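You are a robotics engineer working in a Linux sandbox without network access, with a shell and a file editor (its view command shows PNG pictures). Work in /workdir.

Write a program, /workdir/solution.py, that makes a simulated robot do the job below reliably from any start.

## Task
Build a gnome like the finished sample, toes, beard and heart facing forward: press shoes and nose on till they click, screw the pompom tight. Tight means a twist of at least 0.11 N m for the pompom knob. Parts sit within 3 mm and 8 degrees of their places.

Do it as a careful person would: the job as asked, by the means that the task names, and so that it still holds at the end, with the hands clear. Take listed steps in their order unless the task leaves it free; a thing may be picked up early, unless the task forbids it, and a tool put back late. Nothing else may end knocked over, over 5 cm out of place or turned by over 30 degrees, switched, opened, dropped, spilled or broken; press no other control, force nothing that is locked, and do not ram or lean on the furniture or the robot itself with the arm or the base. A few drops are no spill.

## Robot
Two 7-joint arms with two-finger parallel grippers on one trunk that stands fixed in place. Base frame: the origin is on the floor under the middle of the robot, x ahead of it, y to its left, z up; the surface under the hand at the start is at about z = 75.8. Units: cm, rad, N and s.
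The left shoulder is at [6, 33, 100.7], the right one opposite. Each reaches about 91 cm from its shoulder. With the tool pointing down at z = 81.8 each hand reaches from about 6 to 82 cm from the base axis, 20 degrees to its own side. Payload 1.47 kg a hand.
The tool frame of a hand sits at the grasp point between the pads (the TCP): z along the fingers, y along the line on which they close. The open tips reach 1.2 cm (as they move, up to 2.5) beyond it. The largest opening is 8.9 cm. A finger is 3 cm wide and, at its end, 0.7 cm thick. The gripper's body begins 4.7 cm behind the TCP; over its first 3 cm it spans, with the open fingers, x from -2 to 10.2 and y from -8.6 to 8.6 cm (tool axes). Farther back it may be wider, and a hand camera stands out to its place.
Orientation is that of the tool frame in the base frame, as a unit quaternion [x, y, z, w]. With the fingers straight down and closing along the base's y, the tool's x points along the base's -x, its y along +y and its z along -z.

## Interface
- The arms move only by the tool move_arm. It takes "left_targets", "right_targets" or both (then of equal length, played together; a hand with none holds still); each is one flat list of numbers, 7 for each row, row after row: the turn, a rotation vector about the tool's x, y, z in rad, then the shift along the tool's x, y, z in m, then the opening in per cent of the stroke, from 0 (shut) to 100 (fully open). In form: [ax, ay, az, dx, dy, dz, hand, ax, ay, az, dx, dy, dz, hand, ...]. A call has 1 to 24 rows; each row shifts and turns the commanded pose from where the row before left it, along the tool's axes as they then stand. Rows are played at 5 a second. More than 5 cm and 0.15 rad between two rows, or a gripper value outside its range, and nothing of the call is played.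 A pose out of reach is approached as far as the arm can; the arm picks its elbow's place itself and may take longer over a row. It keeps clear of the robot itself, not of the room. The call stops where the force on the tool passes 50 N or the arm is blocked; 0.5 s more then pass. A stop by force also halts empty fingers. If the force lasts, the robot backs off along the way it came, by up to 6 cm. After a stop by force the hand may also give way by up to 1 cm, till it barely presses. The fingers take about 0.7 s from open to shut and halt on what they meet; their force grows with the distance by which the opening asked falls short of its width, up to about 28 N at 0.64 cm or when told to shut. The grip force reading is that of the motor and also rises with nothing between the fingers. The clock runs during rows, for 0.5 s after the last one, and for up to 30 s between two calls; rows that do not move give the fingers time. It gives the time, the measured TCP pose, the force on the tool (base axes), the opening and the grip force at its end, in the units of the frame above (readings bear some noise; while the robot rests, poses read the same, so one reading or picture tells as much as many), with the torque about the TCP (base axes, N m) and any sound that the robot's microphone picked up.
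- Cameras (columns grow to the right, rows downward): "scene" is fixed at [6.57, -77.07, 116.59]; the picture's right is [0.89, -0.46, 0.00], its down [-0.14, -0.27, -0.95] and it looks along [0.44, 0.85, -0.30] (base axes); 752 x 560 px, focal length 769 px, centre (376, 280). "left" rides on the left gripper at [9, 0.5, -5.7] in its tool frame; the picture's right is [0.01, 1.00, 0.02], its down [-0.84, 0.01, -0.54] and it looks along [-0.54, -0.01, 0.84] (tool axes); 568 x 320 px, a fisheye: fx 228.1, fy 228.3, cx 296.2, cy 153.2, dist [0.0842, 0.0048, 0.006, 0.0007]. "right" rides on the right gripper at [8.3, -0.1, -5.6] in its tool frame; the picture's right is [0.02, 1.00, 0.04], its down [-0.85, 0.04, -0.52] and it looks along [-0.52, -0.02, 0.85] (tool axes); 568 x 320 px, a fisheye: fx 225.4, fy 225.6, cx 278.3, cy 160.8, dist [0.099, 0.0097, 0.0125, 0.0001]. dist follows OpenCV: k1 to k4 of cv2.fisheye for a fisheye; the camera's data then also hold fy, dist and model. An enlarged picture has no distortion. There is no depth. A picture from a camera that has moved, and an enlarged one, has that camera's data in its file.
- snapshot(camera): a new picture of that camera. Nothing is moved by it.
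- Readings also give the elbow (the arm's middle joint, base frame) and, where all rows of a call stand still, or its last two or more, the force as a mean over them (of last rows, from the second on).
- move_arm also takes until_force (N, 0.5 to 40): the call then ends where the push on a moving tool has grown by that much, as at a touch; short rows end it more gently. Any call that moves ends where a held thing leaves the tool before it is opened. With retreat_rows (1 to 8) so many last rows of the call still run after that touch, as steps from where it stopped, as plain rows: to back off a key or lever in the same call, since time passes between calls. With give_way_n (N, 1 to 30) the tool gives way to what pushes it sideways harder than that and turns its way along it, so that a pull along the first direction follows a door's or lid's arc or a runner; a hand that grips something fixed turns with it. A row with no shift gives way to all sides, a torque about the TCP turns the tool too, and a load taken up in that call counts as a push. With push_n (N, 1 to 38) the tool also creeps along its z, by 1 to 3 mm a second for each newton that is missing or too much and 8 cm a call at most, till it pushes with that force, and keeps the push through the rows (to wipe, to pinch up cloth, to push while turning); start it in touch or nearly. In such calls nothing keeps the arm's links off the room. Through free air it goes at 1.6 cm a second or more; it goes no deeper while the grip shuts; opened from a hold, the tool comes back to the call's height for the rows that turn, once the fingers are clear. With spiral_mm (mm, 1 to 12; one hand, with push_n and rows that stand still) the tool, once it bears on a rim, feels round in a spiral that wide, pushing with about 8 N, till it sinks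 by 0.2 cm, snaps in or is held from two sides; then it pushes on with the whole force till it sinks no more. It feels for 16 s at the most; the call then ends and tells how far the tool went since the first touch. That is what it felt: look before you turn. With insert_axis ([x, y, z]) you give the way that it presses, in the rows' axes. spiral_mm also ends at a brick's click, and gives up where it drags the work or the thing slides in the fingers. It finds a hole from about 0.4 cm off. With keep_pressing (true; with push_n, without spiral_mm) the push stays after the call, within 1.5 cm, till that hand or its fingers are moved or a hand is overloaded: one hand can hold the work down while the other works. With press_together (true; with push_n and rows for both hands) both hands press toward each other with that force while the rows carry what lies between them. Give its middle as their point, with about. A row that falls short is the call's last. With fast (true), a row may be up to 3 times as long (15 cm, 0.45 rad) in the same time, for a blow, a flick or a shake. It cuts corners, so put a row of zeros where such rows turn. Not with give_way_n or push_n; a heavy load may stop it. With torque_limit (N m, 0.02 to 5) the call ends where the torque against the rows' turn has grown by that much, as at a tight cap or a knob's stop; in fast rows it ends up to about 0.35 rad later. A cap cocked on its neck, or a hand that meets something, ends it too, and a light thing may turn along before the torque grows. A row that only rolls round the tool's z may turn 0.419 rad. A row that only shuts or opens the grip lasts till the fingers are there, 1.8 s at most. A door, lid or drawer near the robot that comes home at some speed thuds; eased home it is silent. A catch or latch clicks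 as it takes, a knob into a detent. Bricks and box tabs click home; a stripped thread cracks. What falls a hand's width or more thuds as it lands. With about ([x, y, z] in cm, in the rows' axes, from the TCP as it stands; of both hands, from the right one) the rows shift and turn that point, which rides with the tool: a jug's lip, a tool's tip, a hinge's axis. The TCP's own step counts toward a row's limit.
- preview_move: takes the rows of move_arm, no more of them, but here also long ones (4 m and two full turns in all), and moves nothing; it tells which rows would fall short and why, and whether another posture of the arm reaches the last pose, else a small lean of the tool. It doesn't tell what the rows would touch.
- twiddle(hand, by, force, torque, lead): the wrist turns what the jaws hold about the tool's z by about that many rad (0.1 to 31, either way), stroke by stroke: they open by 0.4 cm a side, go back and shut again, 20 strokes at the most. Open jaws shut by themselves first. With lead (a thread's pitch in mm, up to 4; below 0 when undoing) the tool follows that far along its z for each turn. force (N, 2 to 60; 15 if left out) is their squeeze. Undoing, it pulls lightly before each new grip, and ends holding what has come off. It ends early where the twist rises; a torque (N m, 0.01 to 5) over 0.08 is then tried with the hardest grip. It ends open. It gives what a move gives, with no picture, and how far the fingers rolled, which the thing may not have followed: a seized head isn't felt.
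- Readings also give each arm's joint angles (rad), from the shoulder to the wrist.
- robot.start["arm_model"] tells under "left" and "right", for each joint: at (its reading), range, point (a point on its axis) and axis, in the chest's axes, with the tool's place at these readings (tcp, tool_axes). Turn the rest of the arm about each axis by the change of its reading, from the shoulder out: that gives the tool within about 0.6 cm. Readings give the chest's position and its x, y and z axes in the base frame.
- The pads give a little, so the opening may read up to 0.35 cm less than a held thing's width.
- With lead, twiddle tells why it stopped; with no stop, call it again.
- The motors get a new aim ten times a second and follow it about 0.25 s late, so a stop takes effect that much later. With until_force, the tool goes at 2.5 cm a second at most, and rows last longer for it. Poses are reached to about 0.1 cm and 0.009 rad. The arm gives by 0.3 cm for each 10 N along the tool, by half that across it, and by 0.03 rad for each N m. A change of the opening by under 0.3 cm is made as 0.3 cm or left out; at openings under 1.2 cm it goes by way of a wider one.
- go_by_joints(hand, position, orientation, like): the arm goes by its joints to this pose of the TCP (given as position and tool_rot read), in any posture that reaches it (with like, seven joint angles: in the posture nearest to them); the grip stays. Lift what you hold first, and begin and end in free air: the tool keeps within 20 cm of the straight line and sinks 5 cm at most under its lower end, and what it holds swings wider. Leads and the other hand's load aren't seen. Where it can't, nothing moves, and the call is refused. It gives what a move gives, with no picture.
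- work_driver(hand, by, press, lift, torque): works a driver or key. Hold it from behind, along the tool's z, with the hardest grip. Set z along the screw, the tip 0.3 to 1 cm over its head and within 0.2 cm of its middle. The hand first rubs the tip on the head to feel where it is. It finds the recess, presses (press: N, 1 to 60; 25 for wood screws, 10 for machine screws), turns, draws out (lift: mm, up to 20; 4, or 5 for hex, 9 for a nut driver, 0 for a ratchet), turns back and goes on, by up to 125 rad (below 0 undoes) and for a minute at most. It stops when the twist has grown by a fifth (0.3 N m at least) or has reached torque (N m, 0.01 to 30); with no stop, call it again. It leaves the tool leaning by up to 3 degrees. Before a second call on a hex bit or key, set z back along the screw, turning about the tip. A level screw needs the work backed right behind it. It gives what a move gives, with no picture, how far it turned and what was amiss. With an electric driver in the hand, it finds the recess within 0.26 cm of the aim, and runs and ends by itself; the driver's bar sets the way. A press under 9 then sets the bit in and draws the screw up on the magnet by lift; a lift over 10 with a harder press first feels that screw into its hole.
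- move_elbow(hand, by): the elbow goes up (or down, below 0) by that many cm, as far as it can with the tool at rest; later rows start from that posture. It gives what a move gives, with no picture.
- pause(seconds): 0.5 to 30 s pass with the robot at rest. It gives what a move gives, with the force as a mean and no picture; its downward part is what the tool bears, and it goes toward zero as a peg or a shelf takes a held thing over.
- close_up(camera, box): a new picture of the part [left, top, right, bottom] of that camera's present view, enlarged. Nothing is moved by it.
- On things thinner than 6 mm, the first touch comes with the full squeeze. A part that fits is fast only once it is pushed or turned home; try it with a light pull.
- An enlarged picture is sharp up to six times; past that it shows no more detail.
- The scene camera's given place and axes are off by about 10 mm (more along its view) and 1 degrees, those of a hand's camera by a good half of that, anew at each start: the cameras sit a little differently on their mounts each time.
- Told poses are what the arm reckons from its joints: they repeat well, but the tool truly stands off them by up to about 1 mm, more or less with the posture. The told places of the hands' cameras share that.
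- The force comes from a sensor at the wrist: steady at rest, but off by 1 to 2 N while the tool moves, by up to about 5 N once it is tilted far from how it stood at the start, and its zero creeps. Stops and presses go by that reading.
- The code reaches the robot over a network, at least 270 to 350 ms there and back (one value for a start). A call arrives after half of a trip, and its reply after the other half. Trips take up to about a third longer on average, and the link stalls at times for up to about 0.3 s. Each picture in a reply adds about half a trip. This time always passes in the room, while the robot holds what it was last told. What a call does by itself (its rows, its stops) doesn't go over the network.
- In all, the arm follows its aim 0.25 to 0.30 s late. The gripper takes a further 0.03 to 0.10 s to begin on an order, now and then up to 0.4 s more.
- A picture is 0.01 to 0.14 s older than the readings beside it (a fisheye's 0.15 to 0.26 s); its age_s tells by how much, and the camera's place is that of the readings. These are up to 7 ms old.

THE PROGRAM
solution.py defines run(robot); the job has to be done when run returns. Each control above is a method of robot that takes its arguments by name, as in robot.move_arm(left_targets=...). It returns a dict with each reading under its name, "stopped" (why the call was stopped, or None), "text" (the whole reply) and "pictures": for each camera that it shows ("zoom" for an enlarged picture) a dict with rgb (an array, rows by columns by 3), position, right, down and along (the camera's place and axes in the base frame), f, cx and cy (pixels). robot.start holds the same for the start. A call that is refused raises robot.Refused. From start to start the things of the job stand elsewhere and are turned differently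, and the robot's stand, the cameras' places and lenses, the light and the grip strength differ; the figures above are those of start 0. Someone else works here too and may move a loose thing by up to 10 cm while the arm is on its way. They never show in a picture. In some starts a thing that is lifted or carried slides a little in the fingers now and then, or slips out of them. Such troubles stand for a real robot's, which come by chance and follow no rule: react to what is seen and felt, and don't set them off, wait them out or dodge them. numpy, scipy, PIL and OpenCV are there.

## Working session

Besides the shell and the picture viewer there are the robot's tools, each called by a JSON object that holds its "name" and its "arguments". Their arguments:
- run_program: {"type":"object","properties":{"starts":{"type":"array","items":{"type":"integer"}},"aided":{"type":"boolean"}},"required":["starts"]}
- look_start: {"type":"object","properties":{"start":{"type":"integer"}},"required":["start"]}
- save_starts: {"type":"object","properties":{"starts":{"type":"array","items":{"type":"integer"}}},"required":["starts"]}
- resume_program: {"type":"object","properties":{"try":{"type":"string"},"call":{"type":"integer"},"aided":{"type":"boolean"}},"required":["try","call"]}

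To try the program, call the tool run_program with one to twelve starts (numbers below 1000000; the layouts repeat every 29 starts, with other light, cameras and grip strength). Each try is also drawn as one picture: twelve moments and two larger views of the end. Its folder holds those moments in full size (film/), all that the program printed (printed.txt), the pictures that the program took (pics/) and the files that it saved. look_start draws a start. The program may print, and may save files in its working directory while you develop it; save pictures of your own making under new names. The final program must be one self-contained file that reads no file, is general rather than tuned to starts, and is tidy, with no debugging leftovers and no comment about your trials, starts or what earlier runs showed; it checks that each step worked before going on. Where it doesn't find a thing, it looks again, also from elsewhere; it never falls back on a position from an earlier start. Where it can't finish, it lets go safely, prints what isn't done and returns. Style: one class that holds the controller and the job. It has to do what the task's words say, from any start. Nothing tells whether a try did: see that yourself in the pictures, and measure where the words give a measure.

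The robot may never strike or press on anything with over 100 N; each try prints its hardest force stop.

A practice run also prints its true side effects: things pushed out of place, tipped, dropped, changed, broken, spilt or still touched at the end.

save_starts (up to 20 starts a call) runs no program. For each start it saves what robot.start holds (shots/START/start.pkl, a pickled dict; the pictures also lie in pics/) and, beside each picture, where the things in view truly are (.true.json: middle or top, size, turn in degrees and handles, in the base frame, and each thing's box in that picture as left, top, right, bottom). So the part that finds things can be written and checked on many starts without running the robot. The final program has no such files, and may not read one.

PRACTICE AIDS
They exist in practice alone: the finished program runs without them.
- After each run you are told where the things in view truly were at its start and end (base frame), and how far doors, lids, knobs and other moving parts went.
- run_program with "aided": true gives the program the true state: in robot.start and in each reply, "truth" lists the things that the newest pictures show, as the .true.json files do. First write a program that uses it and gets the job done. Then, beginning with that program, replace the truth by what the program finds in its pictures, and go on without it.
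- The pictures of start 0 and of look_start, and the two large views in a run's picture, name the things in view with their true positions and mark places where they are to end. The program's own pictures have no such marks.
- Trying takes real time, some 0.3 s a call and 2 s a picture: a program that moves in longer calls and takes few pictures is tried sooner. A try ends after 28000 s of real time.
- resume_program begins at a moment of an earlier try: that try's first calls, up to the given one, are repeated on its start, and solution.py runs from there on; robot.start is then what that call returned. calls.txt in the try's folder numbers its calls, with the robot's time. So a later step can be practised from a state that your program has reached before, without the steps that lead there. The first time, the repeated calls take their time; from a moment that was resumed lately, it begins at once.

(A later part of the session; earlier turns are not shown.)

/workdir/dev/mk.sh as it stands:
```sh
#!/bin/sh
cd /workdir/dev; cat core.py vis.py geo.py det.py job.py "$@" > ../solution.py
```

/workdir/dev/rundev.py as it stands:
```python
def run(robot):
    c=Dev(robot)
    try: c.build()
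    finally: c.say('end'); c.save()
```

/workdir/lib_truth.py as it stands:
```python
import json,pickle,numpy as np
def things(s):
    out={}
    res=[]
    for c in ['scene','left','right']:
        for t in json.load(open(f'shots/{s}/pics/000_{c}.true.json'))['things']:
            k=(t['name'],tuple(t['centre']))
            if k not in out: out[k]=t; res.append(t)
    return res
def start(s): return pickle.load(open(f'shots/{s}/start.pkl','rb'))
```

```bash
cd /workdir/dev; sed -n 1,380p job.py
```

```text
LEVER = np.array([55, 55, 35, 45, 25, 28, 12])
TOUR = [(-20, 36, -45, 30, 0), (-22, 12, 35, 42, 0), (-11, 2, 100, 10, 10), (-13, 12, 165, 0, 0),
        (8, 10, 180, 5, -15), (8, 34, 200, 8, 15), (-14, 38, 190, 0, 0), (-8, 28, 265, 22, -10)]
THINGS = ("base", "sample", "hat", "body", "beard", "heart", "pompom", "nose", "shoe1", "shoe2")
FEELING = [(0, 0), (0.2, 0), (-0.2, 0), (0, 0.2), (0, -0.2)]
SPARE = 1.8
TIGHT = 0.17
Reach = namedtuple("Reach", "cost hand grasp pose way joints before", defaults=[None] * 4)

def cheapest(reaches):
    return min(reaches, key=lambda reach: reach.cost, default=None)

def holds(grasps, hands=HANDS):
    return [Reach(grasp.cost, hand, grasp) for hand in hands for grasp in grasps]

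def host(name):
    return "beard" if name == "nose" else "base"

class Trouble(Exception):
    """A step did not go as planned."""

class OutOfReach(Trouble):
    """An arm did not get to where it was sent."""

class GnomeBuilder:
    def __init__(self, robot):
        self.robot, self.state = robot, robot.start
        self.arm = {hand: read_arm(robot.start, hand) for hand in HANDS}
        self.aim = {hand: self.tool(hand) for hand in HANDS}
        self.exit = dict(self.aim)
        self.opening = dict.fromkeys(HANDS, FULL)
        self.lens = {hand: robot.start["pictures"][hand] for hand in HANDS}
        self.mount = {hand: inverse(self.tool(hand)) @ told_pose(self.lens[hand]) for hand in HANDS}
        self.fix, self.edge = {}, {}
        self.table = self.floor = TABLE
        self.parent = dict.fromkeys(THINGS)
        self.local = dict.fromkeys(THINGS, NOWHERE)
        self.clutter, self.bench, self.stand = np.zeros((0, 3)), None, None
        self.swell, self.clicks, self.clicked, self.done = {}, 0, set(), set()

    # ---- what is where

    def tool(self, hand):
        return frame(self.state[hand + "_position"], Rotation.from_quat(self.state[hand + "_tool_rot"]).as_matrix())

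    def joints(self, hand):
        return np.array(self.state[hand + "_joint angles"])

    def width(self, hand):
        return self.state[hand + "_grip_width"]

    def force(self, hand):
        return np.array(self.state[hand + "_contact_force"])

    def twist(self, hand):
        return -self.tool(hand)[:3, 2] @ self.state[hand + "_ft_torque"]

    def pose(self, name):
        if name is None or name in HANDS:
            return self.tool(name) if name else np.eye(4)
        return self.pose(self.parent[name]) @ self.local[name]

    def attach(self, name, parent, pose=None):
        self.local[name] = inverse(self.pose(parent)) @ (self.pose(name) if pose is None else pose)
        self.parent[name] = parent

    def missing(self):
        return [name for name in THINGS if self.parent[name] is None and np.allclose(self.local[name], NOWHERE)]

    def family(self, name):
        """The thing and all that rides on it."""
        return [name] + [member for child in THINGS if self.parent[child] == name for member in self.family(child)]

    def load(self, hand):
        return self.family(hand)[1:]

    def others(self, *names):
        return [thing for thing in THINGS if not any(thing in self.family(name) for name in names)]

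    def pieces(self, names, origin=None):
        back = inverse(self.pose(origin))
        return [moved(piece, back @ self.pose(name)) for name in names for piece in SHAPES[kind(name)]]

    def solids(self, names):
        return self.pieces(names) + [moved(piece, self.pose(name)) for name in names for piece in BULK.get(name, [])]

    def surface(self, names, origin=None):
        back = inverse(self.pose(origin))
        return np.vstack([np.zeros((0, 3))] + [carry(back @ self.pose(name), SKINS[kind(name)]) for name in names])

    def obstacles(self, *without):
        return cKDTree(np.vstack([self.clutter, self.surface(self.others(*without))]))

    def seat(self, name):
        return self.pose(host(name)) @ SEATS[name]

    def seated(self, name):
        """The right pose for the part that is nearest to its present one."""
        off, period = inverse(self.seat(name)) @ self.pose(name), 360 / SYMMETRY[kind(name)]
        return self.seat(name) @ frame(rotation=yawed(yaw_of(off) if period < 90 else period * round(yaw_of(off) / period)))

    def height(self, name):
        """How far the part is short of its seat."""
        return (inverse(self.seat(name)) @ self.pose(name))[2, 3]

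    def holding(self, name, pose):
        """The tool pose that brings the held part to that pose."""
        return pose @ inverse(self.local[name])

    # ---- moving

    def call(self, control, **arguments):
        try:
            self.state = getattr(self.robot, control)(**arguments)
        except self.robot.Refused as refusal:
            raise Trouble(refusal)
        self.clicks += "snap" in str(self.state.get("heard"))
        return self.state["stopped"]

    def check_grips(self):
        for hand in HANDS:
            if self.load(hand) and self.width(hand) < 0.25:
                name = self.load(hand)[0]
                self.attach(name, None, NOWHERE)
                raise Trouble("the %s slipped out" % kind(name))

    def play(self, hand, rows, goal, rest=1, **options):
        """Plays rows that lead to the goal; tells whether a limit among the options ended them."""
        rows, stopped = [[*row, 100 * self.opening[hand] / FULL] for row in rows + [[0] * 6] * rest], None
        while rows and not stopped:
            stopped = self.call("move_arm", **{hand + "_targets": np.ravel(rows[:24]).tolist()}, **options)
            del rows[:24]
        short = np.linalg.norm((goal - self.tool(hand))[:3, 3]) > 0.8 + 0.15 * np.linalg.norm(self.force(hand))
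        self.aim[hand] = self.tool(hand) if stopped or short or "push_n" in options else goal
        self.check_grips()
        if (stopped or short) and not options:
            raise Trouble(stopped) if stopped else OutOfReach("the %s arm falls short" % hand)
        return bool(stopped or short)

    def move(self, hand, goal, step=2.5, **options):
        """A straight move of the tool."""
        begin = self.aim[hand]
        shift, twist = (goal - begin)[:3, 3] @ begin[:3, :3], turn_of(begin[:3, :3].T @ goal[:3, :3])
        count = int(np.ceil(max(np.linalg.norm(shift) / step, np.linalg.norm(twist) / 0.12, 1e-6)))
        return self.play(hand, [[*twist / count, *shift / count / 100 @ turn(twist * k / count)] for k in range(count)], goal, **options)

    def settle(self, hand, goal):
        """Moves to the goal and works off what the joints fall short by, at the held part if there is one."""
        point = self.local[self.load(hand)[0]][:3, 3] if self.load(hand) else np.zeros(3)
        self.move(hand, goal)
        for _ in range(3):
            miss = carry(goal, point) - carry(self.tool(hand), point)
            if np.linalg.norm(miss) < 0.06:
                break
            self.move(hand, shifted(self.aim[hand], 0.7 * miss))

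    def glide(self, hand, goal):
        """A straight move that gives up when the hand keeps meeting something."""
        if all(self.move(hand, goal, step=1, rest=0, until_force=limit) for limit in (8, 8, 11, 15)):
            raise Trouble("something is in the %s hand's way" % hand)

    def feed(self, hand, goal, limit, step=0.2):
        """Steps toward the goal till the push reaches the limit or a click is heard; gives the push."""
        begin, zero, clicks = self.aim[hand], self.force(hand), self.clicks
        way = (goal - begin)[:3, 3]
        for share in np.linspace(0, 1, 2 + int(np.linalg.norm(way) / step))[1:]:
            self.move(hand, shifted(begin, share * way), rest=0)
            push = (zero - self.force(hand)) @ unit(way)
            if push > limit or self.clicks > clicks:
                break
        return push

    def ease(self, hand):
        """Stops pushing."""
        self.move(hand, frame(self.tool(hand)[:3, 3], self.aim[hand][:3, :3]))

    def grip(self, hand, opening):
        self.opening[hand] = min(opening, FULL)
        self.play(hand, [], self.aim[hand])
        return self.width(hand)

    def posed(self, hand, joints):
        """The tool's poses in these postures, with the hand (7) and the arm as rough balls."""
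        tools, points, axes = forward(self.arm[hand], joints)
        return tools, np.concatenate([place_balls(tools, ROUGH_HAND), arm_balls(tools, points, axes, self.arm[hand].side)], 1)

    def body_gap(self, hand, balls):
        """The least gap from the posed arm to the other arm, and from its hand to its own upper arm."""
        neighbour = self.posed(OTHER[hand], self.joints(OTHER[hand]))[1][0]
        return np.minimum(ball_gap(balls, neighbour), ball_gap(balls[:, :7], balls[:, 19:]))

    def clearance(self, hand, joints, tree):
        """The least gap between the arm, with what it holds, and all else, in each posture."""
        tools, balls = self.posed(hand, joints)
        load = thinned(self.surface(self.load(hand), hand), 1.0)
        fine = np.vstack([*hand_balls(round(self.width(hand), 1)), np.c_[load, np.full(len(load), 0.3)]])
        return np.minimum(room(np.concatenate([place_balls(tools, fine), balls[:, 7:19]], 1), tree, self.floor), self.body_gap(hand, balls))

    def clear_to(self, hand, goal):
        """Whether the short straight way to the goal is free and within reach."""
        (joints,), (reached,) = solve_joints(self.arm[hand], goal[None], [self.joints(hand)], 12)
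        gaps = self.clearance(hand, np.linspace(self.joints(hand), joints, 4), self.obstacles(hand))
        return reached and comfort(self.arm[hand], joints) > 0.03 and gaps.min() > min(gaps[0] - 0.2, 1.2)

    def route(self, hand, goal):
        """Joint-space way points to the goal posture that keep clear of everything."""
        arm, here, tree = self.arm[hand], self.joints(hand), self.obstacles(hand)
        ends = np.minimum(self.clearance(hand, np.array([here, goal]), tree) - 0.3, 2.5)

        def clear(way):
            path = np.vstack([np.linspace(a, b, 2 + int(np.abs((b - a) * LEVER).sum() / 2.5)) for a, b in zip(way, way[1:])])
            gone = np.cumsum(np.r_[0, np.abs(np.diff(path, axis=0) * LEVER).sum(1)])
            need = np.minimum(np.minimum(ends[0] + 0.05 * gone, ends[1] + 0.05 * (gone[-1] - gone)), 2.5)
            return all((self.clearance(hand, path[::skip], tree) >= need[::skip]).all() for skip in (6, 1))

        back = np.array([0, -1, 0, 0, 0, 0, 0])
        ways = [[]]
        for lift in (0.1, 0.2, 0.35, 0.5):
            ways += [[(here + goal) / 2 + lift * back], [here + lift * back, goal + lift * back]]
        chance = np.random.default_rng(0)
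        ways += [[end + chance.uniform(0, 0.5) * back + chance.normal(0, 0.2, 7) for end in (here, goal)] for _ in range(300)]
        low = np.maximum(arm.low + 0.1, [-9, -1.05, -9, -9, -9, -9, -9])
        for vias in ways:
            way = [here, *[np.clip(via, low, arm.high - 0.1) for via in vias], goal]
            if clear(way):
                return way
        raise Trouble("no clear way for the %s arm" % hand)

    def travel(self, hand, goal, posture=None):
        """Goes through free air to the goal, in a posture like the given one."""
        arm = self.arm[hand]
        (posture,), (reached,) = posture_for(arm, goal[None]) if posture is None else solve_joints(arm, goal[None], [posture], 15)
        if not reached:
            raise Trouble("out of the %s arm's reach" % hand)
        way = self.route(hand, posture)
        hops = [q for a, b in zip(way, way[1:]) for q in np.linspace(a, b, 2 + int(np.abs((b - a) * LEVER).sum() / 90))[1:]]
        for pose, joints in zip([*forward(arm, np.array(hops))[0][:-1], goal], hops):
            stopped = self.call("go_by_joints", hand=hand, position=pose[:3, 3].tolist(), like=joints.tolist(),
                                orientation=Rotation.from_matrix(pose[:3, :3]).as_quat().tolist())
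            self.aim[hand] = self.exit[hand] = self.tool(hand) if stopped else pose
            self.check_grips()
            if stopped:
                raise Trouble(stopped)

    def withdraw(self, hand):
        """Takes the hand back to free air the way it came."""
        try:
            if not np.allclose(self.aim[hand], self.exit[hand]):
                self.move(hand, self.exit[hand], step=1.2, rest=0)
        except OutOfReach:
            self.exit[hand] = self.aim[hand]

    def park(self, hand):
        side = self.arm[hand].side
        rest = frame([30, 44 * side, self.table + 36], pointing(-90 * side))
        self.withdraw(hand)
        if np.linalg.norm(self.tool(hand) - rest) > 2:
            self.travel(hand, rest)

    # ---- looking

    def picture(self, hand, middle, half):
        """An enlarged picture of a square of the hand camera's view."""
        shot = self.robot.close_up(camera=hand, box=np.r_[middle - half, middle + half].tolist())["pictures"]["zoom"]
        fingers = [piece for side in HANDS for piece in hand_blockers(self.tool(side), self.width(side))]
        return View(shot["rgb"], told_pose(shot) @ self.fix.get(hand, np.eye(4)), shot["f"], np.array([shot["cx"], shot["cy"]]) - 0.5, fingers)

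    def look(self, hand, name, margin):
        """An enlarged picture that holds the thing with that margin, as far as the lens sees."""
        lens, camera = self.lens[hand], self.tool(hand) @ self.mount[hand] @ self.fix[hand]
        local = carry(inverse(camera), self.surface(self.family(name)))
        angle = np.arctan2(np.hypot(local[:, 0], local[:, 1]), local[:, 2])
        bent = angle * np.polyval([*lens["dist"][::-1], 1], angle ** 2)
        pixels = unit(local[:, :2]) * bent[:, None] * lens["f"] + [lens["cx"], lens["cy"]]
        pad, size = lens["f"] * margin / np.linalg.norm(local, axis=1, keepdims=True), np.array(lens["rgb"].shape[1::-1])
        low, high = np.clip((pixels - pad).min(0), 0, size), np.clip((pixels + pad).max(0), 0, size)
        half = np.clip((high - low).max() / 2, 35, 150)
        return self.picture(hand, np.clip((low + high) / 2, half, size - half), half)

    def look_twice(self, hand, name):
        """Pictures of the thing from either side of where the hand is, as far as there is room."""
        middle, views = self.aim[hand], []
        for stand in [stand if self.clear_to(hand, stand) else middle for stand in (middle @ frame((0, -3, 0)), middle @ frame((0, 3, 0)))]:
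            self.move(hand, stand)
            views.append(self.look(hand, name, 1.5))
        self.move(hand, middle, rest=0)
        return views

    def covered(self, views, name):
        """The views with all else as what may hide the thing."""
        others = self.solids(self.others(name, *self.missing()))
        return [view._replace(covers=view.covers + others) for view in views]

    def refine(self, name, views, spread, about, swell=0.0):
        """Fits the thing to the views near where it is thought to be, and farther off if it is not there."""
        shape, views, best = self.pieces(self.family(name), name), self.covered(views, name), None
        for scale in (1, 2.5):
            fit = fit_pose(shape, self.pose(name), views, np.r_[scale * np.array(spread[:6]), spread[6]], about, swell)
            best = fit if best is None or fit.support > best.support + 0.05 else best
            if best.support > 0.8:
                break
        return best

    def measure(self, name, views):
        """Places the thing anew by the views."""
        turning = 0.001 if SYMMETRY[kind(name)] > 2 else 0.03 if name == "base" else 0.08
        leaning = 0.02 if self.parent[name] in HANDS else 0.003
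        about = self.pose(name) if self.parent[name] else frame(self.surface([name]).mean(0))
        fit = self.refine(name, views, [leaning, leaning, turning, 0.3, 0.3, 0.15, 0.01], about)
        if fit.support < 0.6:
            raise Trouble("the %s is not where it was" % kind(name))
        self.attach(name, self.parent[name], fit.pose)

    def check_hold(self, name, fresh=False):
        """Finds how the part sits in the fingers: a fresh grip centres and turns it, later it may slide between the pads."""
        hand, pose = self.parent[name], self.pose(name)
        about = self.tool(hand) @ frame((0, 0, fingertip(self.width(hand)) - 0.8))
        spread = [0.005, 0.08, 0.02, 0.2, 0.02, 0.2, 0.002]
        if fresh:
            about[:3, :3] = pose[:3, :3] @ yawed(yaw_of(inverse(pose) @ about @ frame(rotation=yawed(90))) - 90)
            spread, self.swell[name] = [0.01, 0.01, 0.1, 0.03, 0.1, 0.03, 0.03], 0.0
        fit = self.refine(name, [self.look(hand, name, 1.0)], spread, about, self.swell[name])
        if fit.support < 0.45:
            raise Trouble("the %s is not in the hand as it should be" % kind(name))
        self.attach(name, hand, fit.pose)
        self.swell[name] = fit.swell

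    def overlook(self, hand, x, y, heading, slant, roll):
        """A wide picture from high up, looking `slant` degrees from straight down; from nearer by if x is out of reach."""
        arm, lens = self.arm[hand], self.lens[hand]
        rotation = pointing(arm.side * heading, slant - 32, arm.side * roll)
        tool = frame([x, arm.side * y, self.table + 40] - rotation @ self.mount[hand][:3, 3], rotation)
        tools = np.array([shifted(tool, (-back, 0, 0)) for back in (0, 4, -4, 8, -8, 12, 16, 20)])
        joints, reached = posture_for(arm, tools)
        easy = reached & (comfort(arm, joints) > 0.1) & (self.body_gap(hand, self.posed(hand, joints)[1]) > 3)
        self.travel(hand, tools[easy.argmax()])
        self.move(hand, self.aim[hand], rest=0)
        return self.picture(hand, np.array([lens["cx"], lens["cy"]]), 140)

    def tour(self, hand, ahead):
        """Pictures of the hand's half of the table; its first tour also calibrates its camera."""
        self.grip(hand, FULL)
        if hand not in self.edge:
            self.edge[hand] = np.clip(mat_edge(self.overlook(hand, 40, 15, 20, 40, 0), self.table), 52, 80)
        views = [self.overlook(hand, self.edge[hand] + ahead + x, *rest) for x, *rest in TOUR]
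        self.park(hand)
        if hand not in self.fix:
            self.fix[hand], mat = calibrate(views, self.table)
            self.table = np.median(mat[:, 2]) - MAT
            views = [view._replace(pose=view.pose @ self.fix[hand]) for view in views]
        return views

    def identify(self, name, views):
        """Seeks a missing thing in the views."""
        look, shape, views, found = LOOKS[kind(name)], self.pieces(self.family(name), name), self.covered(views, name), []
        for rest in RESTS.get(name, [np.eye(4)]):
            for score, point in blobs(views, look.patches, self.table + carry(rest, look.mark)[2])[:3]:
                if score > max([look.merit] + [merit for merit, _ in found]):
                    fit = recognise(views, name, shape, rest, point)
                    found.append((score * fit.support ** 3, fit.pose))
        merit, pose = max(found, key=lambda entry: entry[0], default=(0, None))
        if merit > look.merit:
            self.attach(name, None, pose)

    def survey(self):
        """Looks the table over, again and again from elsewhere till every thing is found."""
        for hand in HANDS:
            self.park(hand)
        self.floor, views = self.table + 25, []
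        for ahead in (0, 6, -8):
            views += [view for hand in HANDS for view in self.tour(hand, ahead)]
            for name in self.others(*self.missing(), *self.done):
                try:
                    self.measure(name, facing(views, self.pose(name)[:3, 3])[:5])
                except Trouble:
                    self.attach(name, None, NOWHERE)
            for name in self.missing():
                self.identify(name, views)
            if not self.missing():
                break
```

```bash
cd /workdir/dev; sed -n 380,730p job.py; cat mock.py
```

```text
                break
        self.floor, self.clutter = self.table, carve(views, self.solids(THINGS), self.table)
        if set(self.missing()) - {"sample"}:
            raise Trouble("cannot find: " + ", ".join(self.missing()))
        if self.bench is None:
            self.bench = ConvexHull([self.pose(name)[:2, 3] for name in self.others("sample")]).equations
            self.stand = self.pose("beard")

    # ---- planning

    def run_cost(self, hand, lows, highs, opening, tree):
        """How awkward the straight run between each pair of tool poses is, and the posture to begin it in."""
        arm, cost = self.arm[hand], np.full(len(lows), np.inf)
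        upper, reached = posture_for(arm, highs)
        lower, also = solve_joints(arm, lows, upper, 12)
        easy = np.minimum(comfort(arm, upper), comfort(arm, lower))
        keep = np.flatnonzero(reached & also & (easy > 0.05) & (np.abs(upper - lower).max(1) < 1.0))
        if len(keep):
            body, fingers = hand_balls(round(opening, 1))
            gaps = []
            for share in (0, 0.2, 0.6, 1):
                tools, balls = self.posed(hand, lower[keep] + share * (upper - lower)[keep])
                tools[:, :3] = (lows + share * (highs - lows))[keep, :3]
                gaps.append([room(place_balls(tools, fingers), tree, self.table - 0.6), room(place_balls(tools, body), tree, self.table),
                             room(balls[:, 7:19], tree, self.table), self.body_gap(hand, balls)])
            finger, body, link, own = np.min(gaps, 0)
            passing = np.min([self.body_gap(hand, self.posed(hand, joints)[1]) for joints in np.linspace(self.joints(hand), upper[keep], 7)[3:]], 0)
            cost[keep] = (penalty(finger + 0.1, 1.2) + 3 * penalty(body - 0.3, 2.5) + 2 * penalty(link + 0.3, 3) + penalty(own, 4)
                          + 2 * penalty(easy[keep] - 0.05, 0.4) + 0.02 * np.abs(upper[keep, 6]) + 0.15 * np.maximum(10 - passing, 0))
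        return cost, upper

    def extend(self, reaches, poses, way, tree, spare=SPARE, every=False):
        """Goes on from each reach, in the same grasp, to the best of the part's poses; `way` leads from there to free air."""
        found = []
        for hand, width in sorted({(reach.hand, reach.grasp.width) for reach in reaches}):
            group = [reach for reach in reaches if (reach.hand, reach.grasp.width) == (hand, width)]
            lows = np.concatenate([poses @ reach.grasp.tool for reach in group])
            costs, postures = self.run_cost(hand, lows, way(lows), width + spare, tree)
            for reach, cost, joints in zip(group, costs.reshape(len(group), -1), postures.reshape(len(group), -1, 7)):
                found += [Reach(reach.cost + cost[k], hand, reach.grasp, poses[k], way, joints[k], reach)
                          for k in (range(len(poses)) if every else [cost.argmin()]) if cost[k] < np.inf]
        return found

    def to_rest(self, name, reaches, pose):
        """Extends the reaches to the part lying in that pose."""
        rise = {"body": 6.5, "hat": 7.5, "beard": 7.0}.get(name, 5.5)
        return self.extend(reaches, alike(name, pose), lambda tools: shifted(tools, rise * UP) @ frame((0, 0, -2)), self.obstacles(name))

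    def to_seat(self, name, reaches):
        """Extends the reaches to the part's seat on the base."""
        way = raised(max(ENTRIES[kind(name)] + 2.2, 3.4 if name == "pompom" else 6.0))
        return self.extend(reaches, alike(name, self.seat(name)), way, self.obstacles(name), 0.2)

    def takes(self, name, grasps, hands=HANDS):
        """The ways to take up the part; one that is already on its seat is taken there."""
        return holds(grasps, hands) if self.parent[name] else self.to_rest(name, holds(grasps, hands), self.pose(name))

    def spots(self, spacing):
        """Places on the table among those where the parts lay."""
        grid = GRID[::round(spacing / CELL), ::round(spacing / CELL)].reshape(-1, 2)
        grid = grid[(grid @ self.bench[:, :2].T + self.bench[:, 2]).max(1) < 0]
        return np.c_[grid, np.full(len(grid), self.table)]

    def rests(self, name):
        """Poses in which the part can be set down, each with a cost."""
        if name == "beard":
            return [(abs(yaw) / 60, self.stand @ frame(rotation=yawed(yaw))) for yaw in range(-90, 91, 15)]
        tree, spots, rests = self.obstacles(name), self.spots(2), []
        rest = RESTS.get(name, [np.eye(4)])[0]
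        rest = shifted(rest, -carry(rest, SKINS[kind(name)]).mean(0) * [1, 1, 0])
        space = np.minimum(tree.query(spots + UP)[0], 9) - 0.01 * np.linalg.norm(spots - self.pose(name)[:3, 3], axis=1)
        for _ in range(6):
            spot = spots[space.argmax()]
            space[np.linalg.norm(spots - spot, axis=1) < 9] = -9
            for yaw in range(0, 360, 360 if SYMMETRY[kind(name)] > 2 else 45):
                pose = frame(spot, yawed(yaw)) @ rest
                rests.append((3 * penalty(tree.query(carry(pose, SKINS[kind(name)]))[0].min() - 1, 3), pose))
        return [(cost, pose) for cost, pose in rests if cost < np.inf]

    def plan_rest(self, name, takes):
        """Where to set the part down, if possible so that it can go to its seat from there."""
        if name == "nose":
            holder = cheapest(self.takes("beard", NOSE_GRASPS))
            gives = holds(GRASPS[name], [OTHER[holder.hand]] if holder else HANDS)
        else:
            gives = self.to_seat(name, holds(GRASPS[kind(name)]))
        plans = []
        for cost, pose in self.rests(name):
            put = cheapest(self.to_rest(name, takes, pose))
            if put:
                onward = cheapest(self.to_rest(name, gives, pose))
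                cost += onward.cost - 0.02 * self.arm[onward.hand].side * pose[1, 3] if onward else 20
                plans.append(put._replace(cost=cost + put.cost))
        if not plans:
            raise Trouble("no hand can move the %s" % kind(name))
        return cheapest(plans)

    def plan_meeting(self):
        """How one hand holds up the beard and the other brings the nose to it; None for both if they cannot."""
        tree, best = self.obstacles("beard", "nose"), (np.inf, None, None)
        for holder, presser in OTHER.items():
            pairs = []
            for take, fetch, spin in product(self.takes("beard", NOSE_GRASPS, [holder]), self.takes("nose", GRASPS["nose"], [presser]), (0, 180)):
                nose = SEATS["nose"] @ frame(rotation=yawed(spin))
                first = place_balls(take.grasp.tool[None], np.vstack(hand_balls(take.grasp.width)))
                second = place_balls((nose @ fetch.grasp.tool)[None], np.vstack(hand_balls(fetch.grasp.width)))
                pairs.append((take.cost + fetch.cost + 2 * penalty(ball_gap(first, second)[0] - 0.4, 2) + spin / 900, take, fetch, nose))
            if not pairs:
                continue
            cost, take, fetch, nose = min(pairs, key=lambda pair: pair[0])
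            places = np.array([frame(spot + height * UP, yawed(yaw - 90 * self.arm[holder].side) @ turn([0, -rad(pitch), 0]))
                               for spot, height, yaw, pitch in product(self.spots(6), (9, 15, 22, 29), range(-50, 51, 25), (20, 45))])
            places = places[tree.query(places[:, :3, 3])[0] > 8]
            holding, first = self.run_cost(holder, places @ take.grasp.tool, shifted(places @ take.grasp.tool, 2 * UP), take.grasp.width, tree)
            pressing, second = self.run_cost(presser, places @ nose @ fetch.grasp.tool, places @ frame((6, 0, 0)) @ nose @ fetch.grasp.tool, fetch.grasp.width, tree)
            costs = cost + holding + pressing + 0.04 * (places[:, 2, 3] - self.table) - 0.5 * places[:, 2, 0]
            balls = self.posed(holder, first)[1]
            costs += penalty(ball_gap(balls[:, 7:], self.posed(presser, second)[1][:, 7:]) - 3, 6)
            if fetch.joints is not None:
                swept = np.vstack(self.posed(presser, np.linspace(self.joints(presser), fetch.joints, 7)[3:])[1])
                costs += 2 * penalty(ball_gap(balls, swept) - 5, 6)
            k = costs.argmin()
            if costs[k] < best[0]:
                best = (costs[k], Reach(0, holder, take.grasp, places[k], raised(0), first[k], take),
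                        Reach(0, presser, fetch.grasp, places[k] @ nose, raised(6, places[k, :3, 0]), second[k], fetch))
        return best[1:]

    # ---- handling

    def grasp(self, name, take):
        """Looks at the part from close by and takes hold of it."""
        hand, grasp = take.hand, take.grasp
        spare = 0.8 if self.parent[name] else SPARE
        self.attach(name, self.parent[name], min(alike(name, self.pose(name)), key=lambda pose: np.abs(pose - take.pose).sum()))
        self.grip(hand, grasp.width + spare)
        self.travel(hand, self.leaving(name, take.way)(take.pose @ grasp.tool), take.joints)
        self.measure(name, self.look_twice(hand, name))
        goal = self.pose(name) @ grasp.tool
        self.exit[hand] = self.leaving(name, take.way)(goal)
        self.withdraw(hand)
        self.glide(hand, shifted(goal, 0.6 * unit((self.aim[hand] - goal)[:3, 3])))
        self.settle(hand, goal)
        if abs(self.grip(hand, 0) - grasp.width) > min(0.5, grasp.width / 2):
            self.grip(hand, grasp.width + spare)
            raise Trouble("missed the %s" % kind(name))
        self.attach(name, hand)
        self.exit[hand] = take.way(self.aim[hand]) if spare < SPARE else shifted(self.aim[hand], 7 * UP)
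        self.check_hold(name, fresh=True)

    def leaving(self, name, way):
        """The empty hand's way from the part to free air: the upright heart is in the way of fingers that rise."""
        if name == "heart" and self.parent[name] == "base":
            return lambda tools: tools @ frame((0, 0, -8))
        return way

    def release(self, name, parent, way):
        hand = self.parent[name]
        self.ease(hand)
        self.attach(name, parent)
        self.grip(hand, self.width(hand) + 0.8)
        self.exit[hand] = self.leaving(name, way)(self.aim[hand])
        self.withdraw(hand)

    def bring(self, name, give):
        """Takes up the part, unless it is held, and carries it to where it is lowered from."""
        if self.parent[name] is None:
            self.grasp(name, give.before)
            self.withdraw(give.hand)
        self.travel(give.hand, give.way(self.holding(name, give.pose)), give.joints)

    def set_down(self, name, takes):
        """Brings the part to a good resting place."""
        put = self.plan_rest(name, takes)
        self.bring(name, put)
        self.check_hold(name)
        goal = self.holding(name, put.pose)
        self.exit[put.hand] = shifted(goal, 5.5 * UP)
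        self.withdraw(put.hand)
        self.glide(put.hand, shifted(goal, 2.2 * UP))
        self.settle(put.hand, shifted(goal, 1.8 * UP))
        self.feed(put.hand, shifted(goal, -0.6 * UP), 2.5, 0.25)
        if self.tool(put.hand)[2, 3] > goal[2, 3] + 0.7:
            raise Trouble("the %s does not come to rest" % kind(name))
        self.release(name, None, put.way)

    def insert(self, name, give):
        """Starts the held part on its peg or rod, or in its hole, feeling round if it does not go."""
        hand, entry = give.hand, ENTRIES[kind(name)]
        self.measure(host(name), self.look_twice(hand, host(name)))
        self.check_hold(name)
        if name == "pompom":
            self.spin(hand, self.turn_left(hand) - 5.2)
        seat = self.seated(name)
        self.exit[hand] = give.way(self.holding(name, seat))
        self.withdraw(hand)
        self.glide(hand, self.holding(name, seat @ frame((0, 0, entry + 0.8))))
        for aside in FEELING:
            self.check_hold(name)
            self.settle(hand, self.holding(name, seat @ frame((*aside, entry + 0.3))))
            self.feed(hand, shifted(self.aim[hand], -0.95 * seat[:3, 2]), 2.5)
            if self.height(name) < entry - 0.3:
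                return
            self.move(hand, shifted(self.aim[hand], 0.8 * seat[:3, 2]))
        raise Trouble("the %s does not go on" % kind(name))

    def lower(self, name, give):
        """Slides the part down to its seat and lets it go."""
        hand = give.hand
        if self.height(name) > 1:
            self.glide(hand, shifted(self.aim[hand], (0.7 - self.height(name)) * UP))
        self.square(name)
        self.feed(hand, shifted(self.aim[hand], -(self.height(name) + 0.8) * UP), 8 if name == "heart" else 3)
        self.release(name, "base", give.way)

    def square(self, name):
        """Turns the held part about its seat's axis till it faces forward."""
        if SYMMETRY[kind(name)] < 3:
            self.check_hold(name)
            pose, hand = self.pose(name), self.parent[name]
            self.move(hand, pose @ frame(rotation=yawed(yaw_of(inverse(pose) @ self.seated(name)))) @ inverse(pose) @ self.aim[hand])

    def press(self, name, give):
        """Presses the part onto its peg till it clicks: in the grip, and then harder with the shut fingertips."""
        hand, axis, clicks = give.hand, self.seat(name)[:3, 2], self.clicks
        self.square(name)
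        self.feed(hand, shifted(self.aim[hand], -(self.height(name) + 1.1) * axis), 12 if name == "nose" else 20)
        self.release(name, host(name), give.way)
        if self.clicks == clicks and name not in self.clicked:
            self.grip(hand, 0)
            touching = frame(carry(self.seat(name), (0, 0, 1.0)), self.aim[hand][:3, :3]) @ frame((0, 0, -1.15 - fingertip(0)))
            self.settle(hand, shifted(touching, 0.7 * axis))
            self.feed(hand, shifted(self.aim[hand], -4.5 * axis), 38, 0.25)
            self.withdraw(hand)
        if self.clicks > clicks:
            self.clicked.add(name)
        if name not in self.clicked:
            raise Trouble("the %s did not click" % kind(name))

    def steady(self, hand):
        """Presses the base onto the table with the shut fingers, if the hand can get there; tells whether it does."""
        sweep = carry(self.tool(OTHER[hand]), lathe((12, -11), (12, -2)))
        tree = cKDTree(np.vstack([self.obstacles().data, sweep]))
        hold = cheapest(self.extend(holds(STEADYING_GRASPS, [hand]), alike("body", self.pose("base")), lambda tools: tools @ frame((0, 0, -6)), tree, 0))
        if hold:
            self.grip(hand, 0)
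            self.travel(hand, hold.way(hold.pose @ hold.grasp.tool), hold.joints)
            self.glide(hand, hold.pose @ hold.grasp.tool)
        return bool(hold) and self.feed(hand, shifted(self.aim[hand], -2.6 * UP), 18, 0.25) > 10

    def turn_left(self, hand):
        """How far the wrist can still turn clockwise."""
        return 2.8 + self.arm[hand].side * self.joints(hand)[6]

    def spin(self, hand, angle, **options):
        count = 1 + int(abs(angle) / 0.4)
        return self.play(hand, [[0, 0, angle / count, 0, 0, 0]] * count, self.aim[hand] @ frame(rotation=turn([0, 0, angle])), **options)

    def regrip(self, hand):
        """Lets go of the pompom, turns the wrist back and takes it again, centred on the rod."""
        self.attach("pompom", "base")
        self.grip(hand, self.width(hand) + 1.4)
        self.spin(hand, self.turn_left(hand) - 5.5)
        self.settle(hand, frame(np.r_[self.seat("pompom")[:2, 3], self.tool(hand)[2, 3]], self.aim[hand][:3, :3]))
        if self.grip(hand, 0) < 2.5:
            self.grip(hand, 4)
            raise Trouble("the pompom is not on the rod")

    def screw(self, give, push):
        """Screws the pompom down stroke by stroke, and tightens it till the wrist feels enough twist at rest."""
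        hand, zero, twist = give.hand, self.twist(give.hand), 0
        self.attach("pompom", "base")
        try:
            for _ in range(14):
                if self.turn_left(hand) < 2:
                    self.regrip(hand)
                if self.spin(hand, self.turn_left(hand) - 0.9, rest=0, push_n=push, torque_limit=0.08):
                    for _ in range(12):
                        self.spin(hand, 0.07, rest=2, push_n=push)
                        twist = self.twist(hand) - zero
                        if twist > TIGHT:
                            return
            raise Trouble("the pompom does not get tight")
        finally:
            self.grip(hand, self.width(hand) + 1.4)
            self.exit[hand] = give.way(self.aim[hand])
            self.withdraw(hand)

    def inspect(self, name, hand):
        """Checks by pictures that the part sits right."""
        self.attach(name, host(name), self.seated(name))
        views = self.look_twice(hand, host(name))
        self.measure(host(name), views)
        self.measure(name, views)
        off = inverse(self.seated(name)) @ self.pose(name)
        if np.linalg.norm(off[:3, 3]) > 0.3 or abs(yaw_of(off)) > 4:
            raise Trouble("the %s does not sit right" % kind(name))

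    def install(self, name):
        """Fits one part; a part that no hand can bring to its seat from where it lies is only moved."""
        hold, give = self.plan_meeting() if name == "nose" else (None, cheapest(self.to_seat(name, self.takes(name, GRASPS[kind(name)]))))
        if not give:
            if self.parent[name]:
                raise Trouble("no hand gets at the %s" % kind(name))
            return self.set_down(name, self.takes(name, GRASPS[kind(name)] + SHIFTING_GRASPS.get(kind(name), [])))
        if hold:
            self.bring("beard", hold)
            self.check_hold("beard")
        loose = self.parent[name] is None
        (self.bring if loose else self.grasp)(name, give)
        steadied = name == "pompom" and self.steady(OTHER[give.hand])
        if loose:
            self.insert(name, give)
        if name == "pompom":
            self.screw(give, 3 if steadied else 8)
        else:
            (self.press if kind(name) in ("shoe", "nose") else self.lower)(name, give)
        self.inspect(name, give.hand)
        self.done.add(name)

    def clear_hands(self):
        """Sets down what the hands hold and parks them."""
        for hand in sorted(HANDS, key=lambda hand: "beard" in self.load(hand)):
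            self.withdraw(hand)
            for name in self.load(hand)[:1]:
                self.set_down(name, holds([Grasp(inverse(self.local[name]), round(self.width(hand), 1), 0)], [hand]))
            self.park(hand)

    def build(self):
        unsure, troubles = True, 0
        for name in SEATS:
            for _ in range(6):
                try:
                    if unsure:
                        self.clear_hands()
                        self.survey()
                    unsure = True
                    self.install(name)
                    self.clear_hands()
                    unsure = False
                except Trouble as trouble:
                    print("%s: %s" % (name, trouble))
                if name in self.done:
                    break
            else:
                break
        print("not done: " + ", ".join(name for name in SEATS if name not in self.done) if len(self.done) < len(SEATS) else "the gnome is built")

import sys,os; sys.path.insert(0,'/workdir')
exec(compile(''.join(open(f'/workdir/dev/{f}.py').read() for f in 'core vis geo det job aid'.split()),'/workdir/solution.py','exec'))
os.chdir('/workdir')
from lib_truth import things,start
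class Robot:
    class Refused(Exception): pass
    def __init__(s,n):
        s.start=start(n); s.st=dict(s.start); s.arm={h:read_arm(s.start,h) for h in HANDS}; s.cmd={}; s.stop={h:0 for h in HANDS}; s.n=0
        for h in HANDS: s.put(h,forward(s.arm[h],np.array(s.st[h+'_joint angles']))[0][0],s.st[h+'_joint angles'])
    def put(s,h,pose,like):
        s.cmd[h]=pose; q=solve_joints(s.arm[h],pose[None],[like],8)[0][0]; p=forward(s.arm[h],q)[0][0]
        s.st={**s.st,h+'_joint angles':q,h+'_position':p[:3,3],h+'_tool_rot':Rotation.from_matrix(p[:3,:3]).as_quat(),'stopped':None}
        return s.st
    def go_by_joints(s,hand,position,like,orientation): s.n+=1; return s.put(hand,frame(position,Rotation.from_quat(orientation).as_matrix()),like)
    def move_arm(s,**a):
        h='left' if 'left_targets' in a else 'right'; s.n+=1
        for r in np.reshape(a[h+'_targets'],(-1,7)):
            s.cmd[h]=s.cmd[h]@frame(r[3:6]*100,turn(r[:3]))
            if abs(r[2])>.1: s.put(h,s.cmd[h],s.st[h+'_joint angles'])
        s.put(h,s.cmd[h],s.st[h+'_joint angles']); s.st[h+'_grip_width']=max(r[6]*FULL/100,s.stop[h])
        if 'torque_limit' in a:
            s.turns=getattr(s,'turns',0)+1
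            if s.turns>1: s.st['stopped']='torque'; s.st[h+'_ft_torque']=np.array([0,0,.3])
        return s.st
class Mock(GnomeBuilder):
    o=''
    def survey(c):
        P=truth_poses(things(c.s)); z=c.table=c.floor=P['base'][2,3]; cl=[]
        for h in HANDS: c.park(h)
        for n,p in P.items():
            if kind(n) in SHAPES and n in c.missing(): c.attach(n,None,p)
        if 'sign' in P: cl+=[carry(P['sign'],skin([block((0,0,2),np.array((1.1,4.5,2)))]))]
        if 'stand' in P: cl+=[carry(P['stand'],skin([block((0,0,.7),np.array((4,6.5,.7)))]))]
        c.clutter=np.vstack(cl); c.bench=ConvexHull([c.pose(n)[:2,3] for n in c.others('sample',*c.missing())]).equations; c.stand=P['beard']
        c.done|=set(c.missing())-{'sample'}
        if os.environ.get('TOUR'):
            c.floor=z+25
            for h in HANDS: c.edge[h]=np.clip(P['beard'][0,3]+8,52,80); c.fix[h]=np.eye(4); c.tour(h,0)
            c.floor=z
    def look(c,*a): pass
    def picture(c,*a): pass
    def refine(c,name,*a): return Fit(c.pose(name),0,1,1)
    def grasp(c,name,take):
        c.robot.stop[take.hand]=take.grasp.width; c.o+=' %s:%s%.1f'%(name[:3],take.hand[0],take.cost); super().grasp(name,take)
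    def bring(c,name,give): super().bring(name,give); c.o+='>%.1f'%give.cost
    def release(c,name,parent,way): h=c.parent[name]; super().release(name,parent,way); c.robot.stop[h]=0
    def steady(c,h): r=super().steady(h); c.o+=' steady' if r else ' UNSTEADY'; return r
    def set_down(c,name,takes): c.o+=' ['; c.down=1; super().set_down(name,takes); c.down=0; c.o+=']'
    down=0
    def clear_to(c,h,g): r=super().clear_to(h,g); c.o+='' if r else "'"; return r
    def feed(c,h,goal,limit,step=.2):
        ax=unit((goal-c.aim[h])[:3,3]); d=np.linalg.norm((goal-c.aim[h])[:3,3])
        d=d-.6 if c.down else min(d,c.height(c.load(h)[0])) if c.load(h) else .6
        c.move(h,shifted(c.aim[h],d*ax)); c.clicks+=limit>19; return limit
if __name__=='__main__':
  for s in map(int,sys.argv[1:]):
    c=Mock(Robot(s)); c.s=s; t=time.time(); print=lambda *a:setattr(c,'o',c.o+' <%s>'%a)
    c.build(); sys.stdout.write(f'{s}{c.o} {c.robot.n} calls {time.time()-t:.0f}s\n'.replace(' <the gnome is built>',''))
```

```bash
cd /workdir/dev; ./mk.sh aid.py rundev.py; python -c "
import ast;ast.parse(open('/workdir/solution.py').read())"; cat ld.py; ls ../runs
```

```text
import sys; sys.path.insert(0,'/workdir'); sys.path.insert(0,'/workdir/dev')
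from core import *
import glob
from mont import mont
def load(run,start='*'):
    d=pickle.load(open(glob.glob(f'/workdir/runs/{int(run):03d}_start{start}/data.pkl')[0],'rb'))
    for p in d['pics']: p['view']=View(*p['view'])
    return d
def show(ims,out='a',cols=4,h=None,labels=None):
    o=[]
    for k,im in enumerate(ims):
        im=np.ascontiguousarray(im[...,::-1]).copy()
        if labels is not None: cv2.putText(im,str(labels[k]),(4,18),0,0.6,(0,255,0),2)
        o.append(im)
    mont(o,f'/workdir/pics/{out}.png',cols,h)
def showp(P,idx,out='a',cols=4,h=None,gain=1):
    show([(255*(P[i]['view'].rgb/255.)**(1/gain)).astype(np.uint8) for i in idx],out,cols,h,[f"{i} {P[i]['tag']}" for i in idx])
def rect(view,o,a,b,ra,rb,ppc=30,grid=1.0,gain=1.0):
    u=np.arange(ra[0],ra[1],1/ppc); v=np.arange(rb[1],rb[0],-1/ppc)
    X=np.array(o)+u[None,:,None]*np.array(a)+v[:,None,None]*np.array(b)
    uv=project(view,X).astype(np.float32)
    im=cv2.remap(view.rgb,uv[...,0],uv[...,1],cv2.INTER_CUBIC)
    im=(255*(im/255.)**(1/gain)).astype(np.uint8)
    if grid:
        ov=im.copy()
        for k in np.arange(np.ceil(ra[0]/grid),ra[1]/grid):
            x=int(round((k*grid-ra[0])*ppc)); cv2.line(ov,(x,0),(x,len(v)),(0,255,255) if k else (255,0,0),1)
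        for k in np.arange(np.ceil(rb[0]/grid),rb[1]/grid):
            y=int(round((rb[1]-k*grid)*ppc)); cv2.line(ov,(0,y),(len(u),y),(0,255,255) if k else (255,0,0),1)
        im=cv2.addWeighted(im,0.75,ov,0.25,0)
        st=max(1,int(np.ceil(34/(ppc*grid))))
        for k in np.arange(np.ceil(ra[0]/grid),ra[1]/grid):
            if k%st==0: cv2.putText(im,'%g'%round(k*grid,2),(int((k*grid-ra[0])*ppc)-6,len(v)-4),0,0.4,(255,255,0),1)
        for k in np.arange(np.ceil(rb[0]/grid),rb[1]/grid):
            if k%st==0: cv2.putText(im,'%g'%round(k*grid,2),(0,int((rb[1]-k*grid)*ppc)+4),0,0.4,(255,255,0),1)
    return im
import core
exec(open('/workdir/dev/vis.py').read())
def overlay(views,dbg,gain=1.3,scale=1):
    ims=[];k=0
    for v,(pts,nrm) in zip(views,dbg['keep']):
        im=(255*(v.rgb/255.)**(1/gain)).astype(np.uint8)
        im=cv2.resize(im,None,fx=scale,fy=scale,interpolation=cv2.INTER_CUBIC)
        for p,g in zip(project(v,pts),dbg['good'][k:k+len(pts)]):
            cv2.circle(im,tuple(np.rint(((p+.5)*scale-.5)*16).astype(int).tolist()),14,(0,255,0) if g else (255,0,255),-1,cv2.LINE_AA,4)
        k+=len(pts); ims.append(im)
    return ims
def yaw_of(p): return np.degrees(np.arctan2(p[1,0],p[0,0]))
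003_start0
004_start0
005_start29
006_start0
007_start136
007_start162
007_start33
007_start37
007_start68
007_start98
008_start0
009_start0
010_start0
```

{"name": "run_program", "arguments": {"starts": [0,1,3], "aided": true}}

```text
start 0: the program ran to its end; ended at 1426 s after 908 calls; force stops 1, the hardest at 50 N; side effects: none; picture: runs/011_start0/film.png
truly, at the start (base frame, cm): log slice base middle [54.8, -3.2, 86.6], turned -36.0 degrees; gnome body middle [45.9, -26.7, 79.1], turned 22.0 degrees; gnome beard middle [51.1, 24.3, 81.8], turned -86.0 degrees; gnome hat middle [40.3, -18.7, 80.2], turned 97.0 degrees; heart pick middle [41.4, 16.9, 76.4], turned -32.0 degrees; gnome shoe middle [61.8, -27.5, 76.9], turned 178.0 degrees; gnome shoe middle [31.2, 25.2, 76.9], turned -10.0 degrees; gnome nose middle [43.1, 3.6, 76.8], turned -110.0 degrees; pompom knob middle [41.3, 25.4, 77.2], turned -176.0 degrees; finished sample gnome middle [43.0, 45.6, 87.3], turned -71.0 degrees; sample sign middle [31.3, 36.0, 77.8], turned -33.0 degrees; drying stand middle [50.7, 21.9, 79.9], turned -100.0 degrees; small wooden heart middle [67.5, 3.7, 76.7], turned 62.0 degrees; hot glue stick middle [63.7, 23.9, 76.7], turned 120.0 degrees; pliers middle [67.0, 35.5, 76.9], turned 137.0 degrees; round pin dish middle [68.7, 45.1, 77.0], turned 107.0 degrees
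truly, at the end (base frame, cm): log slice base middle [55.2, -3.3, 86.6], turned -47.0 degrees; gnome body middle [55.2, -3.1, 81.3], turned -56.0 degrees; gnome beard middle [54.8, -3.5, 83.8], turned -49.0 degrees; gnome hat middle [55.3, -3.1, 91.6], turned 119.0 degrees; heart pick middle [58.4, -7.8, 82.4], turned 140.0 degrees; gnome shoe middle [50.0, -5.3, 79.1], turned -48.0 degrees; gnome shoe middle [52.7, -8.2, 79.1], turned -48.0 degrees; gnome nose middle [52.2, -5.8, 86.1], turned -49.0 degrees; pompom knob middle [55.2, -3.2, 97.4], turned -103.0 degrees; finished sample gnome middle [43.0, 45.6, 87.3], turned -71.0 degrees; sample sign middle [31.3, 36.0, 77.8], turned -33.0 degrees; heat tool switch middle [37.3, 74.6, 81.4], slid to 0.0 (shut 0.0, open 1.3)
truly, parts that move: heat tool switch slides from 0 (shut) to 13 (open) mm: 0 at the start, 0 to 0 on the way, 0 at the end
shoe1: stopped in row 1 (right hand): the force on the tool passed its limit at 50 N (the readings are from after the stop); the commanded pose is now the measured one
shoe1: stopped (right hand): the held thing left the tool; the commanded pose is now the measured one
shoe1: the shoe does not go on
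the gnome is built

start 1: the program ran to its end; ended at 706 s after 455 calls; force stops 1, the hardest at 50 N; side effects: gnome shoe is still touched; picture: runs/011_start1/film.png
truly, at the start (base frame, cm): log slice base middle [55.2, -9.2, 86.0], turned -81.0 degrees; gnome body middle [41.5, -38.0, 78.5], turned -20.0 degrees; gnome beard middle [57.4, 12.4, 81.2], turned -97.0 degrees; gnome hat middle [56.6, -27.3, 79.7], turned -9.0 degrees; heart pick middle [42.4, -11.0, 75.8], turned 164.0 degrees; gnome shoe middle [51.7, -22.5, 76.3], turned 14.0 degrees; gnome shoe middle [40.1, -26.8, 76.3], turned -145.0 degrees; gnome nose middle [46.5, 20.2, 76.3], turned -41.0 degrees; pompom knob middle [44.8, 9.8, 76.6], turned 40.0 degrees; sample sign middle [37.6, 32.4, 77.2], turned -87.0 degrees; drying stand middle [56.8, 9.9, 79.3], turned -105.0 degrees; finished sample gnome middle [51.9, 36.9, 86.8], turned -86.0 degrees; loose rose head middle [68.6, -22.7, 77.4], turned -119.0 degrees
truly, at the end (base frame, cm): log slice base middle [55.3, -9.5, 86.0], turned -81.0 degrees; gnome body middle [41.5, -38.0, 78.5], turned -20.0 degrees; gnome beard middle [57.4, 12.4, 81.2], turned -97.0 degrees; gnome hat middle [56.6, -27.3, 79.7], turned -9.0 degrees; heart pick middle [40.5, -10.2, 75.8], turned 148.0 degrees; gnome shoe middle [50.6, -12.2, 78.5], turned -81.0 degrees; gnome shoe middle [44.9, 2.5, 76.3], turned 171.0 degrees; gnome nose middle [46.5, 20.2, 76.3], turned -41.0 degrees; pompom knob middle [44.8, 9.8, 76.6], turned 40.0 degrees; drying stand middle [56.8, 9.9, 79.3], turned -105.0 degrees; small wooden heart middle [66.9, -6.5, 76.1], turned 80.0 degrees; hot glue stick middle [73.3, 8.5, 76.1], turned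 117.0 degrees; hot glue stick middle [75.1, 1.7, 76.1], turned 94.0 degrees; sample sign middle [37.6, 32.4, 77.2], turned -87.0 degrees; pliers middle [68.5, 24.5, 76.3], turned 91.0 degrees; loose rose head middle [68.6, -22.7, 77.4], turned -119.0 degrees
truly, parts that move: heat tool switch slides from 0 (shut) to 13 (open) mm: 0 at the start, 0 to 0 on the way, 0 at the end
shoe2: the shoe slipped out
shoe2: the shoe does not go on
shoe2: stopped in row 4 (left hand): the force on the tool passed its limit at 50 N (the readings are from after the stop); the commanded pose is now the measured one
shoe2: the shoe does not come to rest
shoe2: the shoe does not come to rest
shoe2: the shoe does not come to rest
not done: shoe2, body, nose, beard, heart, hat, pompom

start 3: the program ran to its end; ended at 1539 s after 1025 calls; force stops 0; side effects: none; picture: runs/011_start3/film.png
truly, at the start (base frame, cm): log slice base middle [52.0, 0.5, 86.6], turned 177.0 degrees; gnome body middle [57.9, -19.8, 79.2], turned -67.0 degrees; gnome beard middle [48.1, 25.4, 81.9], turned -78.0 degrees; gnome hat middle [59.9, -11.0, 80.3], turned 120.0 degrees; heart pick middle [51.8, 12.8, 76.5], turned -69.0 degrees; gnome shoe middle [40.4, 10.7, 77.0], turned -92.0 degrees; gnome shoe middle [43.5, -21.2, 77.0], turned -99.0 degrees; gnome nose middle [35.7, 8.7, 76.9], turned -88.0 degrees; pompom knob middle [36.0, 25.5, 77.3], turned -22.0 degrees; finished sample gnome middle [45.3, 38.9, 87.4], turned -64.0 degrees; sample sign middle [33.0, 38.2, 77.9], turned -107.0 degrees; drying stand middle [48.6, 23.0, 80.0], turned -78.0 degrees; pliers middle [58.6, 32.0, 77.0], turned 95.0 degrees; hot glue stick middle [68.2, 18.9, 76.8], turned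 100.0 degrees; small wooden heart middle [65.3, 4.5, 76.8], turned 87.0 degrees
truly, at the end (base frame, cm): log slice base middle [52.1, 0.6, 86.6], turned 177.0 degrees; gnome body middle [52.1, 0.4, 81.4], turned 157.0 degrees; gnome beard middle [52.2, 1.0, 83.9], turned 177.0 degrees; gnome hat middle [59.9, -11.0, 80.3], turned 120.0 degrees; heart pick middle [46.6, 1.8, 82.5], turned 176.0 degrees; gnome shoe middle [50.4, 5.8, 79.2], turned 177.0 degrees; gnome shoe middle [54.4, 5.6, 79.2], turned 178.0 degrees; gnome nose middle [52.4, 4.5, 86.2], turned 177.0 degrees; pompom knob middle [36.0, 25.5, 77.3], turned -22.0 degrees; finished sample gnome middle [45.3, 38.9, 87.4], turned -64.0 degrees; sample sign middle [33.0, 38.2, 77.9], turned -107.0 degrees; heat tool switch middle [44.4, 69.8, 81.5], slid to 0.0 (shut 0.0, open 1.3); craft heat tool middle [44.4, 66.8, 78.6], turned -90.0 degrees; drying stand middle [48.7, 23.1, 80.0], turned -78.0 degrees
truly, parts that move: heat tool switch slides from 0 (shut) to 13 (open) mm: 0 at the start, 0 to 0 on the way, 0 at the end
nose: the nose does not sit right
heart: the heart does not go on
heart: the heart does not sit right
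heart: out of the left arm's reach
heart: out of the left arm's reach
heart: out of the left arm's reach
heart: out of the left arm's reach
not done: heart, hat, pompom
```

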